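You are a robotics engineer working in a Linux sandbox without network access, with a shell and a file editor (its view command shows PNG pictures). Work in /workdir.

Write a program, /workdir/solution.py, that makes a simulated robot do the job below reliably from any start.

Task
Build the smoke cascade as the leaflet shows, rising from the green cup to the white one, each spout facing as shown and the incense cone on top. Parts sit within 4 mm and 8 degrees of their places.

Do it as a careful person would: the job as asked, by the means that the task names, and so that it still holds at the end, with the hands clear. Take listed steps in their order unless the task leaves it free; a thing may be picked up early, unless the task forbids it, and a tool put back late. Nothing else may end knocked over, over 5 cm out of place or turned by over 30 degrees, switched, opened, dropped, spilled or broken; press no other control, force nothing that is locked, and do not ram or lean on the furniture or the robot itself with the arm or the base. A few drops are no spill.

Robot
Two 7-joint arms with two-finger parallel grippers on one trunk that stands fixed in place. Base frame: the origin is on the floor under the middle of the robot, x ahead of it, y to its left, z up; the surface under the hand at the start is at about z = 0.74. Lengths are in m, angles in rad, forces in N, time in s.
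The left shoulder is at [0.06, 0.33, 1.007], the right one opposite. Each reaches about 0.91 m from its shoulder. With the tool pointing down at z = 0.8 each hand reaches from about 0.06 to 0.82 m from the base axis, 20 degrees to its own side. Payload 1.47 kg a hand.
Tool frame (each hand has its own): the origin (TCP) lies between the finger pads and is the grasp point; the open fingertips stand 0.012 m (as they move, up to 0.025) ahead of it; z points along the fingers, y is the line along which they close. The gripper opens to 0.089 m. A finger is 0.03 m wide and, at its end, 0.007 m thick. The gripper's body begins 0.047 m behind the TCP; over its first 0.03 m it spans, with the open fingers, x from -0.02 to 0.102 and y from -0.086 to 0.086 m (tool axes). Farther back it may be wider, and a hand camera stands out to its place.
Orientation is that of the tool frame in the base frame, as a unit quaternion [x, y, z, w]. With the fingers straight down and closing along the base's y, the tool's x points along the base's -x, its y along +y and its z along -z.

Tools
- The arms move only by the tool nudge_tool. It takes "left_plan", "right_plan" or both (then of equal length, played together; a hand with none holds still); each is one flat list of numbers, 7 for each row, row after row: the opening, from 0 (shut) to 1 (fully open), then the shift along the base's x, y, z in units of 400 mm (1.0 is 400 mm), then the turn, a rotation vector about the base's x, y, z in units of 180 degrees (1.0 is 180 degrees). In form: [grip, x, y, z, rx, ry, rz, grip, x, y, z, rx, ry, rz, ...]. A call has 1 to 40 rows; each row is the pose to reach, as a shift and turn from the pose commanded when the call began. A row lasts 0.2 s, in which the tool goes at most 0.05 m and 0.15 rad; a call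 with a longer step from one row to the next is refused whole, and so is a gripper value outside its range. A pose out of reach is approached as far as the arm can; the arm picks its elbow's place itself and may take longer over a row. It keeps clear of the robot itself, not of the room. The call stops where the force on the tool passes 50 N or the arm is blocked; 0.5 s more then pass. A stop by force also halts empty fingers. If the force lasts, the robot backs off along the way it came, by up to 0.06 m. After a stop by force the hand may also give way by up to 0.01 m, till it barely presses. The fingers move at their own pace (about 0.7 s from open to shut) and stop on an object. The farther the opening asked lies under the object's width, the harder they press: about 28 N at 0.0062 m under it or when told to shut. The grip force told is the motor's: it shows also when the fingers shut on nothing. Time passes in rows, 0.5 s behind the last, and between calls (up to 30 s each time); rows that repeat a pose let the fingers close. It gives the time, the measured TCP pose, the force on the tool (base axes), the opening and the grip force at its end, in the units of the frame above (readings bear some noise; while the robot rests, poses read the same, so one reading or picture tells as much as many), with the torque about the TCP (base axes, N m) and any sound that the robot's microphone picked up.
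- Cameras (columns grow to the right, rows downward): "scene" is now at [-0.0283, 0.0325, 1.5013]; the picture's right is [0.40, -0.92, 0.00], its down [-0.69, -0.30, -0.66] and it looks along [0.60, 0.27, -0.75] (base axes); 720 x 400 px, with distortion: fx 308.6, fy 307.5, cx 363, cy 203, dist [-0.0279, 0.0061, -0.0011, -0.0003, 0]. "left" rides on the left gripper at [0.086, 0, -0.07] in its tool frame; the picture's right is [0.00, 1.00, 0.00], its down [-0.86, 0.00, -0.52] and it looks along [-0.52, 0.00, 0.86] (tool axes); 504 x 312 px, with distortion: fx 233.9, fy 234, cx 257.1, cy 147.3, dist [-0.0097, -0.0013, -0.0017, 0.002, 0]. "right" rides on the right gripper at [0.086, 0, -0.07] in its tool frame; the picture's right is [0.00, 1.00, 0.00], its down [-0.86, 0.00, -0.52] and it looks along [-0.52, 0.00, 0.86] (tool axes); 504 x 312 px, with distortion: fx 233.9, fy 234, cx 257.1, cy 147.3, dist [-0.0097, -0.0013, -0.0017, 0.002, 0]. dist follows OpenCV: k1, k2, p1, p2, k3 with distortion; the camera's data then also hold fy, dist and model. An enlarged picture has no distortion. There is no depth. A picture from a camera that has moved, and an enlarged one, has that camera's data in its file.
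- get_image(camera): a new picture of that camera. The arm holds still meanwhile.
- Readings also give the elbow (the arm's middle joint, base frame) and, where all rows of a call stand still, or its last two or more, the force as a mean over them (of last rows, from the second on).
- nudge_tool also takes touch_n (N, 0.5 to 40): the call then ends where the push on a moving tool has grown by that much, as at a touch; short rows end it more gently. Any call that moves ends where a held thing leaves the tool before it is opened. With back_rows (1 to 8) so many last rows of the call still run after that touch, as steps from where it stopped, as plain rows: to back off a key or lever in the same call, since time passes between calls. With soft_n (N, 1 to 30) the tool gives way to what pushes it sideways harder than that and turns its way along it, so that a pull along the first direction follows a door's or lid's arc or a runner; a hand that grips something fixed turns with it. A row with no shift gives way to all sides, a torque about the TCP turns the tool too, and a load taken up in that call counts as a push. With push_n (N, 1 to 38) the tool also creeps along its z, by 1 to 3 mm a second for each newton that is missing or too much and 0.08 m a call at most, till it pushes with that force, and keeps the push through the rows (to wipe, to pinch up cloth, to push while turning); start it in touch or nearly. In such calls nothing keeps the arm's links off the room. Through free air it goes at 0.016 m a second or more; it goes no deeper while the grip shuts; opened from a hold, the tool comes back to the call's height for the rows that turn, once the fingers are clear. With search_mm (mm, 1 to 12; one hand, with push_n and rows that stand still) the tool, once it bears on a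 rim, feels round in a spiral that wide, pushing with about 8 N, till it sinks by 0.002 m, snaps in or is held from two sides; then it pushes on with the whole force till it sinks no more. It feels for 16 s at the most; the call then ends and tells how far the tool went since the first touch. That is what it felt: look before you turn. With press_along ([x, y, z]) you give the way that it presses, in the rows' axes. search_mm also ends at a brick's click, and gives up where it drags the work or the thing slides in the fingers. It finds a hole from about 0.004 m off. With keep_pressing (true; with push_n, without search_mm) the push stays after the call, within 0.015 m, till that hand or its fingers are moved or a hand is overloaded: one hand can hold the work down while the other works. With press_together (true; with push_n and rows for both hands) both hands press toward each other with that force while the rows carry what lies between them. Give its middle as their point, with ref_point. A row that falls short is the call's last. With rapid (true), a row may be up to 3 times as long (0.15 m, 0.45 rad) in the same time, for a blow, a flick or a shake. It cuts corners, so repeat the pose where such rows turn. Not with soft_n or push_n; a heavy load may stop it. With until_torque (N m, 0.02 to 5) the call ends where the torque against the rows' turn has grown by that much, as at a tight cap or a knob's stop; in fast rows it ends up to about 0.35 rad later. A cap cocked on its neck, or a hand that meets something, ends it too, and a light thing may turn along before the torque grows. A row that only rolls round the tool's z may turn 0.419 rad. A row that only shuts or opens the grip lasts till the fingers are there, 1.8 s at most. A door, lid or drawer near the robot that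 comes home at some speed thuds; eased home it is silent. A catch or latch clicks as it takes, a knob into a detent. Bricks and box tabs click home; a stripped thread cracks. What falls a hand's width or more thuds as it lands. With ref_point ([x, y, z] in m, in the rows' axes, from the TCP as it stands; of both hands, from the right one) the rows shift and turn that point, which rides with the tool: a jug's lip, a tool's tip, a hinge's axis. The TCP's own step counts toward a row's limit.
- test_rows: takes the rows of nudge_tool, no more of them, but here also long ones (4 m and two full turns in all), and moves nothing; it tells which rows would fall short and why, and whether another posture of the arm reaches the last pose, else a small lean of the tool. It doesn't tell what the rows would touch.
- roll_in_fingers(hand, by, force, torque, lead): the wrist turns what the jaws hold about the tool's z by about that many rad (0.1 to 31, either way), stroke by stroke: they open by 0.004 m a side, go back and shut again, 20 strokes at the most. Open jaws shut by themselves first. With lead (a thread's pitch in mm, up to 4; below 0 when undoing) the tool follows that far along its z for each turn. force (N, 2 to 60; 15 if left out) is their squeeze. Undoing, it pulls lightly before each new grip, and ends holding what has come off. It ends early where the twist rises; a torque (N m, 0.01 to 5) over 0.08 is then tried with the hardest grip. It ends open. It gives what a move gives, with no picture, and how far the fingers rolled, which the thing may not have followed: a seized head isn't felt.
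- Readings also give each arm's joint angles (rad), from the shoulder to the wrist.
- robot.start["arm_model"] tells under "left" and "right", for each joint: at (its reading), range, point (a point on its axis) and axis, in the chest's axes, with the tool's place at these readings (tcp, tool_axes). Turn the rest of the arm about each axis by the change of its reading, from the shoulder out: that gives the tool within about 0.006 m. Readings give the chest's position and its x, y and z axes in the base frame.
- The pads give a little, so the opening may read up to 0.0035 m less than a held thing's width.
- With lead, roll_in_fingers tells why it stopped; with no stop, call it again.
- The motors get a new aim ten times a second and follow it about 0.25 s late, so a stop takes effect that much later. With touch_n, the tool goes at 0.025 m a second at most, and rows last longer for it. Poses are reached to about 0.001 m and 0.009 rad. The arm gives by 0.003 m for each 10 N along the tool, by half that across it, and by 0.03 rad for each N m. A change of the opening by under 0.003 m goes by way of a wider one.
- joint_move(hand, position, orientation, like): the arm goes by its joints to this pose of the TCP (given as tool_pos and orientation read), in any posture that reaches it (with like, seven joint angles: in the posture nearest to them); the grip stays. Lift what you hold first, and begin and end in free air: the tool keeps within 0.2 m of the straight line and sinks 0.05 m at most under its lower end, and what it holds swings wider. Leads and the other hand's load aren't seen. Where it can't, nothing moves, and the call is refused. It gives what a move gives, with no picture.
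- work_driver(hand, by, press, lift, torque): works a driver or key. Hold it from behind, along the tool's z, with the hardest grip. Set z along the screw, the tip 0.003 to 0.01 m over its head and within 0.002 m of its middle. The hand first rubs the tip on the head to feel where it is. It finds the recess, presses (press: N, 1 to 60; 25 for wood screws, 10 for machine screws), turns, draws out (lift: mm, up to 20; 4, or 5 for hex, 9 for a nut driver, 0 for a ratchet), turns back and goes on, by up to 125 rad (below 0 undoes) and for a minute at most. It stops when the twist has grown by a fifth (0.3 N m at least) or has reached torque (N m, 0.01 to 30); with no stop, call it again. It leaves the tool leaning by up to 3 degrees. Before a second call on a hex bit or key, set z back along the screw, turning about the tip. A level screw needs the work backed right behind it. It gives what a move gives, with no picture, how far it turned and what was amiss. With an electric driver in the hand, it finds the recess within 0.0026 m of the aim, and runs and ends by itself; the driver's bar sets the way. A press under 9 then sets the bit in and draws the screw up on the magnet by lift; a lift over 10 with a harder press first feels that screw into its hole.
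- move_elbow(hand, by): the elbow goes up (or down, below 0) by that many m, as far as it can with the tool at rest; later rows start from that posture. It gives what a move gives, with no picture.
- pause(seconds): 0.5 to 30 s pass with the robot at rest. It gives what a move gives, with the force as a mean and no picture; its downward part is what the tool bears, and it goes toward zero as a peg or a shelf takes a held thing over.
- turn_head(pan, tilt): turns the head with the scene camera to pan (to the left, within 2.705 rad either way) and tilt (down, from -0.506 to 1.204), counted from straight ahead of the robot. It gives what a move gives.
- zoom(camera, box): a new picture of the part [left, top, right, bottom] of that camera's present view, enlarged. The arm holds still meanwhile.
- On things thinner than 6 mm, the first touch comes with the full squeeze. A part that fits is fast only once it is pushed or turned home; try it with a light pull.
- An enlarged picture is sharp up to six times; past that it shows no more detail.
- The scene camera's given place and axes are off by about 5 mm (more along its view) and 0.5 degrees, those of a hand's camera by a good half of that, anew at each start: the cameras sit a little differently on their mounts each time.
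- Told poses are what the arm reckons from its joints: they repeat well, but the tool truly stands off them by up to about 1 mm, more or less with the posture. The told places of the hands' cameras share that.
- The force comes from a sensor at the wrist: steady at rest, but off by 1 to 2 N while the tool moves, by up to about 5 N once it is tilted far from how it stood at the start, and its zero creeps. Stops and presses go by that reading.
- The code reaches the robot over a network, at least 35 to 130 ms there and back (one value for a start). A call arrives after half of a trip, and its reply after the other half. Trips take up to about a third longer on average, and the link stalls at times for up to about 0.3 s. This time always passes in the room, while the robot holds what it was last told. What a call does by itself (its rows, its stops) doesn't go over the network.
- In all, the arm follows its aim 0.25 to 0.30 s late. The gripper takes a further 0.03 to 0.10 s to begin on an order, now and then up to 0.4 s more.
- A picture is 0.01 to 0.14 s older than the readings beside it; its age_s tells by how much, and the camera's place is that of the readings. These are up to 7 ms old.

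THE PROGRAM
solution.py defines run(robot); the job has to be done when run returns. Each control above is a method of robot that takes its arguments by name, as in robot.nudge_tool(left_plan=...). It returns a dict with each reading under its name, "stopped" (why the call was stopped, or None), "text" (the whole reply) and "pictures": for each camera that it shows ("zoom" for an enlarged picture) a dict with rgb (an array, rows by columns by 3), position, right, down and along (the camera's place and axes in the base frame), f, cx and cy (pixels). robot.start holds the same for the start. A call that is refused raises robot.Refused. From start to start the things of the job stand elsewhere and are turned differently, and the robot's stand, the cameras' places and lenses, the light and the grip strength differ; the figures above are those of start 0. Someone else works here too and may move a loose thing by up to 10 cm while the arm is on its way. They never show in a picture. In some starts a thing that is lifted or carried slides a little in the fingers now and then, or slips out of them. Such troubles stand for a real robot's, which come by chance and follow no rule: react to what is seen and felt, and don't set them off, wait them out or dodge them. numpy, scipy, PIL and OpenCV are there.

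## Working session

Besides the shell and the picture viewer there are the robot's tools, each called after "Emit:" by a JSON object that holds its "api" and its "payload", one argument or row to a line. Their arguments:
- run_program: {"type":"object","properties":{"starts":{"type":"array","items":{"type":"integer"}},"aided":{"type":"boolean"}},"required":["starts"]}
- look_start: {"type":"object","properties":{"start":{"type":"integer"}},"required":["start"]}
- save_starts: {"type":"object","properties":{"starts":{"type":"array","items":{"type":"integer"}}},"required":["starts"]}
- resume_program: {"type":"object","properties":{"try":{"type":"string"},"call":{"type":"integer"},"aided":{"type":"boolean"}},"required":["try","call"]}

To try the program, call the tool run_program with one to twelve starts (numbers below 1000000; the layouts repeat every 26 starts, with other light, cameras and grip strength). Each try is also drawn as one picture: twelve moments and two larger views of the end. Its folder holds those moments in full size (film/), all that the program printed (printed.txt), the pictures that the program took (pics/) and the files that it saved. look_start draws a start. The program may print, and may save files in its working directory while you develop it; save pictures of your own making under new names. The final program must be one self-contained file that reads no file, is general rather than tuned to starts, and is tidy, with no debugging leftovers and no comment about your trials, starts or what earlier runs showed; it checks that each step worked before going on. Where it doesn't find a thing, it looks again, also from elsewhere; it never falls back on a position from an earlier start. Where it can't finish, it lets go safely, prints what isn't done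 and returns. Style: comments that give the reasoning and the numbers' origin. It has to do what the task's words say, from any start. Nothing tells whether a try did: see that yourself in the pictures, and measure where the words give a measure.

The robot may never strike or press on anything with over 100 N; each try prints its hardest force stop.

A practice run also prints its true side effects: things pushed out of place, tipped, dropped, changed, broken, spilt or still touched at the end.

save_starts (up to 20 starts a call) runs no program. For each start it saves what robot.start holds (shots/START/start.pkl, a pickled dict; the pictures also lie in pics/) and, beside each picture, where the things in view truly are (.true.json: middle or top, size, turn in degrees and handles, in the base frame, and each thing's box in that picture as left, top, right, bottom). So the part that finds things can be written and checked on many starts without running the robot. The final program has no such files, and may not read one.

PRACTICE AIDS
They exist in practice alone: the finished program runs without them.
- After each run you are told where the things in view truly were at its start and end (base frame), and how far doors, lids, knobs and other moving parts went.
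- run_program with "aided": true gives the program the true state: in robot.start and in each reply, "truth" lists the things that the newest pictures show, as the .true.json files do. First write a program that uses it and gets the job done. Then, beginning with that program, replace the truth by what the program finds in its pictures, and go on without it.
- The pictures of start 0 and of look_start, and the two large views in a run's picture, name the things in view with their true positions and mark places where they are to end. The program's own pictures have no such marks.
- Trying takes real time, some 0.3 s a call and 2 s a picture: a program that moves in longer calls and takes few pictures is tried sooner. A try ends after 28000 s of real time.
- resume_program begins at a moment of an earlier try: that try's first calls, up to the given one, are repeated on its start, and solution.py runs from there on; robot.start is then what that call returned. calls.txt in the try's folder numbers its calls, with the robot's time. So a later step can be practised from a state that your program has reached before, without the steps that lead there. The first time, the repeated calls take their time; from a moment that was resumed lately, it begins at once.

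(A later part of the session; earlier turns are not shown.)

```bash
cd /workdir/dev; wc -l src/*.py; cat mk.sh; cat src/f_job.py
```

```text
  190 src/a_geo.py
  100 src/b_models.py
  194 src/c_vision.py
  232 src/d_arm.py
  478 src/e_bench.py
  619 src/f_job.py
 1813 total
#!/bin/bash
cd /workdir/dev
if [ "$1" = final ]; then cat src/[a-y]_*.py > ../solution.py; else cat src/[a-y]_*.py z_dev.py $1 > ../solution.py; fi
python3 -m py_compile ../solution.py && wc -l ../solution.py


# ---------------------------------------------------------------- the job

CLEAR = 0.015       # the gap kept on the way
HOVER = 0.045       # the height over a grasp from which the part is looked at

# Patches (ahead, left, half depth, half width) that cover the table round the basin.
TILES = [(x, y, 0.16, 0.28) for x in (-0.13, 0.15) for y in (-0.25, 0.25)]

# The part is at pose start, the tool takes it at start @ hold, and place is where on the
# table it is put down again (None if it goes to its goal).
Plan = collections.namedtuple("Plan", "cost arm start hold width place")
NO_PLAN = Plan(np.inf, *[None] * 5)


def blocked(eye, point, cloud):
    """Whether the cloud comes within 4 mm of the line of sight, short of its last 10 mm."""
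    way, to = unit(eye - point), cloud[:, :3] - point
    along = to @ way
    return bool(((along > 0.01) & ((to * to).sum(1) - along ** 2 < 0.004 ** 2)).any())


def ball(centre, radius):
    return centre + np.vstack([np.eye(3), -np.eye(3)]) * radius


class Builder:
    def __init__(self, robot):
        self.robot, self.bench = robot, Bench()
        self.arms = [Arm(robot, side) for side in ("left", "right")]
        self.arm = None             # the arm at work; the other one rests
        self.spots = []             # places that are known to be on the table
        self.hemmed_in = None       # a part that has to be got out before the building goes on
        self.shaken = False         # whether a mishap may have upset the cascade

    # ------------------------------------------------------------ getting about

    def route(self, arm, B):
        """Two points by way of which the arm and its load get to pose B, clear of all."""
        cloud = self.bench.cloud()

        def free(P, Q, gap_, height):
            return all(arm.posture(T)[0] > 0.005 and (arm.room(T, cloud) > (gap_, height)).all()
                       for T in arm.line(P, Q, 0.012, 0.12)[::-1])

        def exits(E):
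            """Open places next to an end. Straight up the hand may pass close by things."""
            inward = unit((arm.shoulder - E[:3, 3]) * [1, 1, 0])
            sides = [0 * UP, 0.06 * inward, 0.14 * inward, 0.07 * np.cross(UP, inward), -0.07 * np.cross(UP, inward)]
            gap_, height = np.minimum(arm.room(E, cloud) - MM, (CLEAR, 0.04))
            for up, side in itertools.product((0, 0.025, 0.05, 0.08, 0.12, 0.17, 0.23), sides):
                T = shifted(E, UP * up + side)
                if (arm.posture(T)[0] > 0.005 and (arm.room(T, cloud) > (CLEAR, 0.04)).all()
                        and free(E, T, gap_ if side.any() else min(gap_, 0), height)):
                    yield T, up + 1.5 * norm(side)

        if norm((B - arm.aim)[:3, 3]) < 0.03 and free(arm.aim, B, 3 * MM, 3 * MM):
            return []
        pairs = itertools.product(exits(arm.aim), exits(B))
        for (P, _), (Q, _) in sorted(pairs, key=lambda pair: pair[0][1] + pair[1][1]):
            if free(P, Q, CLEAR, 0.04):
                return [P, Q]
        arm.failed.append((B, 10))
        raise Trouble(f"no free way for the {arm.side} arm")

    def go(self, arm, T):
        for stop in self.route(arm, T) + [T]:
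            if norm((stop - arm.aim)[:3, 3]) > 0.5 * MM or norm(turn_between(stop, arm.aim)) > 0.3 * DEG:
                arm.move(stop)

    def use(self, arm, afresh=False):
        """Makes this the arm at work. One whose first joint nears its stop starts afresh."""
        if afresh or self.arm is not arm or abs(arm.reading("joint angles")[0]) > 2.2:
            if self.load():         # it stays over the table
                out = (arm.aim[:3, 3] - arm.shoulder) * [1, 1, 0]
                self.go(arm, tool_at(arm.shoulder + unit(out) * min(norm(out), 0.5) + UP * 0.06,
                                     yaw_of(arm.aim @ DOWN)))
            else:
                self.park()
            self.arm = arm
            arm.ready()

    def travel(self, arm, T):
        self.use(arm)
        self.go(arm, T)

    def park(self):
        if self.arm:
            self.go(self.arm, self.arm.rest)
            self.arm = None

    def load(self):
        return self.arm and self.arm.load

    # ------------------------------------------------------------ looking

    def scene_views(self, centre, patches):
        """Pictures from the head of patches of table (ahead, left, half depth, half width)."""
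        self.park()
        bearing = np.arctan2(centre[1], centre[0])
        # The head is 0.76 m above the table.
        self.robot.turn_head(pan=float(bearing), tilt=float(np.arctan2(0.76, norm(centre[:2]))))
        T = camera_pose(self.robot.get_image(camera="scene")["pictures"]["scene"])
        for x, y, dx, dy in patches:
            points = apply(upright(*centre[:2], TABLE, bearing), grid((x - dx, x + dx), (y - dy, y + dy), (0, 0.04)))
            box = box_round(self.robot.start["pictures"]["scene"], T, points)
            picture = self.robot.zoom(camera="scene", box=[float(b) for b in box])["pictures"]["zoom"]
            yield View(picture, camera_pose(picture))

    def hand_views(self, point, radius, ignore=()):
        """Pictures of what lies within radius of a point, each from another side."""
        options, taken = [], []
        for arm, turn, tilt, far in itertools.product(
                [self.arm] if self.load() else self.arms, np.arange(16) * np.pi / 8, (0, 0.3, -0.3), (0, 0.08, 0.16)):
            T = tool_at((0, 0, 0), turn, tilt)
            # The point is put above the picture's middle, since the fingers show below it.
            T = shifted(T, point - apply(T @ MOUNT, np.array([0, -0.15, 1]) * (0.17 + radius + far)))
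            if arm.reaches(T) and arm.posture(T)[0] > 0.025 and not arm.failures_near(T):
                effort = norm((T - arm.aim)[:3, 3]) + 0.1 * abs(arm.posture(T)[1] - arm.posture(arm.aim)[1])
                options.append((effort + 0.3 * (arm is not self.arm) + 0.5 * abs(tilt) + 4 * far, arm, T))
        for _, arm, T in sorted(options, key=first):
            eye = apply(T, MOUNT[:3, 3])
            if (all(unit(eye - point) @ other < 0.85 for other in taken)
                    and (arm.room(T, self.bench.cloud()) > (CLEAR + 0.005, 0.06)).all()
                    and not blocked(eye, point, self.bench.cloud(ignore))):
                taken.append(unit(eye - point))
                self.travel(arm, T)
                yield arm.look(ball(point, radius))

    def inspect(self, thing):
        """A close look at a thing, from a second side if need be; its neighbours profit too."""
        bench = self.bench
        point, radius = thing.middle(), thing.radius + 0.025 + thing.doubt
        if thing is bench.leaflet:  # it is too big for a picture, so its nearer corner is taken
            point = min(apply(thing.pose, [(0.02, 0.14, 0.04), (0.02, -0.14, 0.04)]),
                        key=lambda corner: min(norm(corner - arm.shoulder) for arm in self.arms))
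            radius = 0.16
        for view in itertools.islice(self.hand_views(point, radius, bench.family(thing)), 2):
            if bench.track(view, thing, GOOD if thing.on or thing in (bench.basin, bench.leaflet) else SURE):
                for other in bench.known([thing]):
                    if (other.doubt > 5 * MM and not other.on
                            and view.shows(apply(other.pose, other.corners)).all()):
                        bench.track(view, other, SURE)
                return True
        return False

    def examine(self, part):
        """Close looks from two sides at a part that may lie any way, and on anything."""
        bench, views = self.bench, []
        for view in itertools.islice(self.hand_views(part.middle(), part.radius + 0.03, [part]), 2):
            views.append(view)
            for base in bench.known(bench.parts + [bench.leaflet]):
                if norm((part.middle() - base.middle())[:2]) < 0.12:
                    bench.track(view, base, SURE)
        return len(views) == 2 and bench.pin_down(views, part)

    def sight(self, thing, point, patch, reach):
        """Looks for a big thing with the head: at a point, then to either side of it."""
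        centres = (apply(upright(0, 0, 0, turn), point) for turn in (0, 0.5, -0.5))
        return any(self.bench.find(list(self.scene_views(centre, [patch])), thing, centre, reach)
                   for centre in centres)

    def search_for(self, thing, fallen):
        """Looks round the place where a thing last was, then over the whole table."""
        bench = self.bench
        centre = np.r_[bench.basin.middle()[:2], TABLE]
        last = centre if thing.last is None else np.r_[thing.last[:2], TABLE]
        thing.on, thing.doubt = None, ROUGH

        def found(views, spot, reach):
            return (bench.find(list(views), thing, spot, reach, fallen)
                    and (self.examine(thing) if fallen else self.inspect(thing)))

        def found_near(spot, sides):
            views = self.hand_views(spot, 0.13 + thing.radius / 2, bench.things)
            return any(found([view], spot, 0.2) for view in itertools.islice(views, sides))

        # A thing is pushed aside by 0.1 m at most, and a fallen one seldom bounces farther.
        if found_near(last, 3) or (not self.load() and found(self.scene_views(centre, TILES), centre, 0.6)):
            return
        spots = level_grid(0.6, 0.2) + centre
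        spots = spots[bench.on_table(spots) & (norm(spots - centre) < 0.55)]
        if not any(found_near(spot, 1) for spot in sorted(spots, key=lambda spot: norm(spot - last))):
            raise Trouble(f"the {thing.name} is not to be seen")

    def relocate(self, thing):
        """For a thing that may not be where it was thought to be."""
        if thing.on:                # its carrier may have been moved
            self.relocate(thing.base())
        elif thing in self.bench.parts and thing.origin is not None:
            known = thing.pose
            for thing.pose in thing.seats_near(thing.last, 0.03):
                if self.examine(thing):
                    return
            thing.pose = known
        if thing.pose is None or lean_of(thing.pose) > DEG or not self.inspect(thing):
            self.search_for(thing, fallen=thing in self.bench.parts)

    def audit(self):
        """Looks at the cascade from two sides, and closely at a part that doesn't show there;
        one that has left it is to be fitted anew. Dark stems in the dark basin show badly from
        afar, but a stem is either vouched for by its cup or looked at when that is fitted."""
        bench, self.shaken = self.bench, False
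        cascade = bench.family(bench.basin)
        top = max(thing.top()[2] for thing in cascade)
        views = self.hand_views(np.r_[bench.basin.middle()[:2], (top + TABLE) / 2], 0.12, cascade)
        views = list(itertools.islice((view for view in views if bench.track(view, bench.basin)), 2))
        if not views:
            raise Trouble("the cascade is not to be seen")
        for part in bench.fitted():
            if part.base() is not bench.basin or not (
                    part in bench.stems or bench.in_place(views, part) or self.inspect(part)):
                print(f"The {part.name} is no longer seen in its place.")
                part.on, part.doubt = None, ROUGH

    def survey(self):
        bench = self.bench
        for arm in self.arms:
            calibrated = arm.calibrate()
            arm.move(shifted(arm.aim, UP * max(0, arm.rest[2, 3] - arm.aim[2, 3])))
            arm.move(arm.rest)
            if not (calibrated or arm.calibrate()):
                print(f"The {arm.side} camera's mount could not be measured; its given place is used.")
        pan = self.robot.start["head pan, tilt"][0]     # the head starts out turned to the work
        if not self.sight(bench.basin, apply(upright(0, 0, TABLE, pan), (0.6, 0, 0)), (0.1, 0, 0.35, 0.45), 0.4):
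            raise Trouble("the basin is not to be seen")
        centre = bench.basin.middle()
        if not self.sight(bench.leaflet, centre, (0.15, 0, 0.35, 0.4), 0.5):
            print("The leaflet's stand is not to be seen, so it can't be kept clear of.")
        tiles = list(self.scene_views(centre, TILES))
        sorted_ = bench.find(tiles, bench.holder, centre, 0.55) and bench.sort_stems(max(
            tiles, key=lambda view: view.shows(apply(bench.holder.pose, bench.holder.skin) + UP * 0.05).sum()))
        for part in bench.parts:
            if part not in bench.stems:
                bench.find(tiles, part, centre, 0.6)
        self.spots = [t.middle() for t in bench.known([bench.leaflet])]
        self.relocate(bench.basin)
        if bench.leaflet.doubt > 5 * MM:
            self.inspect(bench.leaflet)
        if not sorted_ or bench.holder.doubt > 5 * MM:
            self.relocate(bench.holder)
        if not sorted_:
            views = self.hand_views(bench.holder.middle() + UP * 0.04, 0.13, bench.family(bench.holder))
            any(bench.sort_stems(view) for view in itertools.islice(views, 3))
        for part in bench.parts:
            if part.pose is None:   # only the stems are tall enough to hide a part from the head
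                part.last = bench.holder.middle()
                with contextlib.suppress(Trouble):      # it is sought again when its turn comes
                    self.search_for(part, fallen=False)

    # ------------------------------------------------------------ choosing a hold

    def rate(self, arm, T, width, rise, watched, cloud):
        """The cost of having the tool at T, and rise above it; infinite where that can't be."""
        if not (arm.reaches(T) and arm.reaches(shifted(T, UP * rise))):
            return np.inf
        room = np.inf
        for up in (0, rise / 2, rise):
            room, height = np.minimum(hand_gap(shifted(T, UP * up), width, width + 2 * PLAY, cloud), (room, 1))
            if min(room, height - MM) < 0:
                return np.inf
        reach, roll = arm.posture(T)
        hidden = blocked(apply(T, MOUNT[:3, 3]) + UP * rise, watched, cloud)
        return (3 * max(0, 1 - reach / 0.05) + 6 * max(0, abs(roll) - 2.1) ** 2
                + 0.1 * abs(roll - arm.posture(arm.aim)[1]) + 5 * max(0, 1 - room / (3 * MM))
                + 4 * hidden + arm.failures_near(T))

    def best_spin(self, arm, part, place, hold, cloud, at_goal):
        """Of the part's equivalent poses at a place, the best for this hold: (cost, pose)."""
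        rise = part.entry + 0.02 if at_goal else HOVER
        watched = apply(place, UP * (part.entry + 2 * MM)) if at_goal else part.top(place)
        return min(((self.rate(arm, place @ spin @ hold, part.width, rise, watched, cloud), place @ spin)
< truncated lines 286-344 >
...       there, place = self.best_place(arm, part, hold, width, end, spots, cloud)
                best = min(best, Plan(cost + there, arm, start, hold, width, place), key=first)
        return best

    # ------------------------------------------------------------ handling

    def pick(self, part, plan):
        """Takes a part up; False if a last look shows that it isn't as the plan has it."""
        bench, (_, arm, start, hold, width, _) = self.bench, plan
        stands = lean_of(start) < DEG
        if abs(arm.opening - width - 2 * PLAY) > MM:
            arm.open_to(width + 2 * PLAY)
        self.travel(arm, shifted(start @ hold, UP * HOVER))
        part.pose = start
        view = arm.look(ball(part.top() - UP * 0.012 * stands, 0.045 if stands else part.radius + 0.02))
        # Two pictures have placed a fallen part better than this slanting one could.
        if not (bench.track(view, part) if stands else bench.settle(view, part, start, 4 * MM, 0.05)[1] > 0.3):
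            part.doubt = ROUGH
            arm.failed.append((start @ hold, 1))
            return False
        if stands:
            part.pose = bench.best_faced(view, part, part.pose)
        if norm(part.top() - part.top(start)) > 6 * MM or norm(turn_between(start, part.pose)) > 0.15:
            return False
        grasp = part.pose @ hold
        arm.move(shifted(grasp, UP * 0.025))
        left = arm.lower(0.025, 4)
        if left > (1.5 if stands else 4) * MM:      # there the fingertips go down to the table
            arm.failed.append((grasp, 10))
            raise Trouble(f"the hand met something on its way down to the {part.name}")
        # A fallen part may settle between the pads into a narrower width; the fingers must follow.
        arm.open_to(max(width - (SQUEEZE if stands else 0.02), 0))
        if not arm.squeezes() or arm.width() > width + (2.5 if stands else 6) * MM:
            shut = arm.width()
            arm.failed.append((grasp, 10))
            arm.open_to(width + 2 * PLAY)
            raise Trouble(f"the fingers shut to {shut / MM:.1f} mm on the {part.name}")
        arm.load, arm.grip = part, inv(shifted(grasp, UP * left)) @ part.pose
        part.origin, part.pose, part.on = part.pose if stands else None, None, None
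        arm.move(shifted(arm.aim, UP * 0.028), 0.008)   # slowly, out of a hole 20 mm deep at most
        return True

    def check_grip(self, arm, view, margin=0.2):
        """Measures how the part lies between the pads. They leave it free to slide in their
        own plane and to turn about the closing line. A big change is believed only if it
        matches better by margin, for one edge of a stem's dark end can pass for the other."""
        part, fingers = arm.load, view.hand[:-1]
        if not arm.squeezes():
            raise Trouble(f"the {part.name} has left the fingers")
        expected, is_cup = arm.aim @ arm.grip, part in self.bench.cups
        frame = arm.aim @ pose((0, 0, fingertip(part.width) - 7 * MM))
        frame = turned(frame, swing(frame[:3, 2], np.cross(frame[:3, 1], np.cross(frame[:3, 1], UP))), frame[:3, 3])

        # One picture can hardly tell a part that sits lower from one that sits farther away.
        # It is gravity that makes parts slide, so the fit is much freer down than across.
        def slid(T, up=1.8 * MM, down=6 * MM, turn=0.04, step=0.6 * MM):
            shifts = grid((-step, 0, step), [0], np.arange(-up, down + step / 2, step)) @ frame[:3, :3].T
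            turns = np.linspace(-turn, turn, 2 * int(turn * part.height / step / 2 + 1) + 1)
            poses = [turned(T, frame[:3, 1] * a, frame[:3, 3]) for a in turns]
            T = best_of([(view, part.mesh, fingers)], poses, shifts, step)
            if is_cup:      # a slanting pad may miss a scallop, and the cup turns
                poses = [T @ upright(0, 0, 0, a * turn) for a in np.linspace(-0.8, 0.8, 9)]
                T = best_of([(view, part.mesh, fingers)], poses, shifts, step)
            return T

        spin = 3 if is_cup else 0.5 * (part.period > 0)
        slack = np.array([0.06 * MM, 0.1 * MM, 2 * MM, 0.1 * DEG, 2 * DEG, spin * DEG])
        fits = [fit([(view, part.mesh, fingers)], start, frame, slack, expected)
                for start in (expected, slid(expected), slid(slid(expected, 0.015, 0.015, 0.2, 1.5 * MM)))]
        scores = np.array([match(view, part.mesh, T, fingers)[0] for T in fits])
        T = fits[np.argmax(scores - margin * np.array([0, 0.25, 1]))]
        if max(scores) < GOOD:
            raise Trouble(f"the {part.name} is not to be seen between the fingers")
        arm.grip = inv(arm.aim) @ T
        view.hand[-1] = (part.mesh, T)

    def approach(self, arm):
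        """Brings the load over its place, a little aside where it would hide what it is to
        enter; returns the turn about the part's axis that was chosen."""
        part, cloud = arm.load, self.bench.cloud()
        cost, T = self.best_spin(arm, part, part.goal(), inv(arm.grip), cloud, True)
        tool, options = T @ inv(arm.grip), []
        mouth = apply(part.goal(), circle(5, part.entry / MM, 4) * MM)
        back = unit(tool[:3, 0] * [-1, -1, 0])
        for up, aside in itertools.product((0.012, 0.02, 0.03, 0.045, 0.06), (0, 0.012, 0.025, 0.04)):
            over = shifted(tool, UP * (part.entry + up) + back * aside)
            if arm.reaches(over) and arm.room(over, cloud)[0] > (4 * MM if aside else -1):
                seen = in_sight(apply(over, MOUNT[:3, 3]), mouth, [(part.mesh, over @ arm.grip)])
                options.append((up + aside + 0.03 * (~seen).sum(), over))
        if cost == np.inf or not options:
            raise Trouble(f"the {part.name} can't be put in place as it is held")
        self.travel(arm, min(options, key=first)[1])
        return inv(part.goal()) @ T

    def insert(self, arm):
        """Fits the load to its support and lets go. It is home when it meets resistance at the
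        right height; after any other end the hand backs off and looks again."""
        part, bench = arm.load, self.bench
        # A picture is least sure along its line of sight, so further tries feel along that.
        # Each starts from the grip as it was taken, and every other one believes any slide.
        offsets, taken, looked_round = [0, 0, 2, -2, 3.5, -3.5], arm.grip, False
        for _ in range(14):
            spin = self.approach(arm)
            mouth, before = apply(part.goal(), UP * part.entry), arm.aim @ arm.grip
            view = arm.look(np.vstack([ball(mouth, 0.032), apply(before, part.corners * 1.2)]))
            self.check_grip(arm, view, 0 if len(offsets) % 2 else 0.2)
            if not (bench.track(view, part.support) or looked_round):
                self.relocate(part.support)
                looked_round = True
                if self.next_part() is not part:
                    return
                continue
            if (norm(apply(part.goal(), UP * part.entry) - mouth) > 5 * MM
                    or norm(turn_between(before, arm.aim @ arm.grip)) > 0.06):
                continue
            sideways = unit(arm.aim[:3, 0] * [1, 1, 0]) * offsets.pop(0) * MM
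            home = shifted(part.goal() @ spin @ inv(arm.grip), sideways)
            arm.move(shifted(home, UP * (part.entry + 0.008)), 0.015)
            arm.move(shifted(home, UP * (part.entry + 0.002)), 0.015)
            zero = np.array(arm.reading("wrist_force"))
            if abs(arm.ease(home[2, 3], zero)) < 2.5 * MM and self.seated(arm):
                self.release(arm, part.goal() @ spin)
                return self.check_place(part, arm.look(ball(part.top() - UP * 0.012, 0.045)))
            if arm.ease(home[2, 3] + part.entry + 0.003, zero) > MM:
                self.release(arm, arm.aim @ arm.grip)
                raise Trouble(f"the {part.name} sticks")
            if not offsets:
                break
            arm.grip = taken
        raise Trouble(f"the {part.name} does not go home")

    def seated(self, arm):
        """Whether the load, still held, stands straight and deep enough; a part that has
        given way between the pads lets the hand sink just as well."""
        part, grip = arm.load, arm.grip
        arm.move(shifted(arm.aim, UP * (arm.measured()[2, 3] - arm.aim[2, 3])))
        view = arm.look(apply(arm.aim @ grip, part.corners * 1.3))
        view.hand.insert(0, (part.support.mesh, part.support.pose))
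        self.check_grip(arm, view, 0.25)    # little of the part shows now
        off, arm.grip = inv(part.goal()) @ arm.aim @ arm.grip, grip
        return lean_of(off) < 8 * DEG and abs(off[2, 3]) < 4 * MM

    def check_place(self, part, view):
        """A part counts as fitted once a picture shows it in its place, out of the hand."""
        bench = self.bench
        bench.track(view, bench.basin if part in bench.cups else part.support)
        part.pose = part.goal()
        if not (bench.track(view, part) and part.at_goal()):
            raise Trouble(f"the {part.name} is not seen in its place")
        part.pose, part.on = part.goal(), part.support

    def set_down(self, arm, place):
        """Puts the load on the table by touch, since it may have slid in the fingers."""
        part = arm.load
        self.travel(arm, shifted(place @ inv(arm.grip), UP * 0.02))
        arm.lower(0.03, 3)
        if lean_of(place) < (part.rights + 5) * DEG:
            place = upright(*place[:2, 3], TABLE, yaw_of(place))
        self.release(arm, place)
        part.doubt = ROUGH

    def put_away(self, arm):
        """Puts the load down on a free spot, standing if it hangs about upright."""
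        part, T = arm.load, arm.aim @ arm.grip
        if lean_of(T) < 25 * DEG:
            T = upright(0, 0, 0, yaw_of(T))
        _, place = self.best_place(arm, part, inv(arm.grip), arm.width(), T, self.free_spots(part),
                                   self.bench.cloud())
        if place is None:
            raise Trouble(f"there is no room to put the {part.name} down")
        self.set_down(arm, place)

    def release(self, arm, T):
        part, arm.load = arm.load, None
        self.bench.set(part, T, MM)
        arm.open_to(arm.width() + 2 * PLAY)
        arm.move(shifted(arm.aim, UP * HOVER), 0.012)

    # ------------------------------------------------------------ step by step

    def next_part(self):
        return self.hemmed_in or next((p for p in self.bench.parts if p.on is not p.support), None)

    def carry_out(self, part, plan):
        if plan is NO_PLAN:
            raise Trouble(f"no hold on the {part.name} is free and in reach")
        if self.pick(part, plan):
            if part is self.hemmed_in:
                self.hemmed_in = None
            if plan.place is not None:
                self.set_down(plan.arm, plan.place)

    def fetch(self, part):
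        """Takes a part up for fitting, or else stands it up, or else makes room round it."""
        bench, fitted = self.bench, self.bench.fitted()
        neighbours = sorted(bench.known([part]), key=lambda other: other.distance(part.middle()))
        neighbours = [other for other in neighbours if other.distance(part.middle()) < 0.09]
        for other in neighbours:
            if other.doubt > 5 * MM:
                self.inspect(other.base())
        plan = self.plan(part) if lean_of(part.pose) < DEG and not self.hemmed_in else NO_PLAN
        if plan is NO_PLAN:
            plan = self.plan_turn(part)
        movable = [other for other in neighbours if other in bench.parts]
        if plan is NO_PLAN and movable:     # the cascade comes apart from the top only
            self.hemmed_in, part = part, fitted[-1] if movable[0] in fitted else movable[0]
            plan = self.plan_turn(part)
        self.carry_out(part, plan)

    def advance(self, part):
        """Does the next thing for a part, by where it is now."""
        parts, fitted = self.bench.parts, self.bench.fitted()
        if self.load() is part and lean_of(self.arm.aim @ self.arm.grip) < 25 * DEG:
            self.insert(self.arm)
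        elif self.load():
            self.put_away(self.arm)
        elif part.pose is None or part.doubt > 5 * MM:
            self.relocate(part)
        elif part.at_goal():
            part.pose, part.on = part.goal(), part.support
        elif self.shaken and fitted and lean_of(part.pose) < DEG:
            self.audit()
        elif fitted and parts.index(fitted[-1]) > parts.index(part):    # keep the leaflet's order
            self.carry_out(fitted[-1], self.plan_turn(fitted[-1]))
        else:
            self.fetch(part)

    def recover(self, part, again):
        """After a step that failed. A part that is still held gets one more try, with the
        arm in a fresh posture, and after that a new hold."""
        arm = self.arm
        if not self.load():
            part.doubt = ROUGH
        elif not arm.squeezes():
            arm.load = None
        else:
            self.use(arm, afresh=True)
            if again:
                self.put_away(arm)

    def build(self):
        failures, failed = collections.Counter(), False
        # A part takes two or three steps; the rest is for mishaps.
        for _ in range(150):
            part = self.next_part()
            try:
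                if failed:
                    failed = False
                    self.recover(part, failures[part] > 1)
                self.advance(part)
            except (Trouble, self.robot.Refused) as trouble:
                failures[part] += 1
                failed = self.shaken = True
                if failures[part] > 7:
                    raise
                print(f"Trying again: {trouble}.")
            if self.next_part() is None:
                self.audit()
            if self.next_part() is None:
                return
        raise Trouble("it takes too many steps")

    def wind_up(self):
        """Leaves the hands empty and clear of the work."""
        arm = self.arm
        if self.load() and arm.squeezes():
            with contextlib.suppress(Trouble, self.robot.Refused):
                self.put_away(arm)
        if self.load() and arm.squeezes():      # then onto whatever is under it
            with contextlib.suppress(Trouble, self.robot.Refused):
                any(arm.lower(0.1, 3) > 3 * MM for _ in range(4))
                self.release(arm, arm.aim @ arm.grip)
        self.park()


def run(robot):
    builder = Builder(robot)
    try:
        builder.survey()
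        builder.build()
    except (Trouble, robot.Refused) as trouble:
        print(f"Stopped: {trouble}.")
    try:
        builder.wind_up()
    except (Trouble, robot.Refused) as trouble:
        print(f"The arm is not parked: {trouble}.")
    left = [part.name for part in builder.bench.parts if part.on is not part.support]
    print(f"Not fitted: {', '.join(left)}." if left else "The smoke cascade is built.")
```

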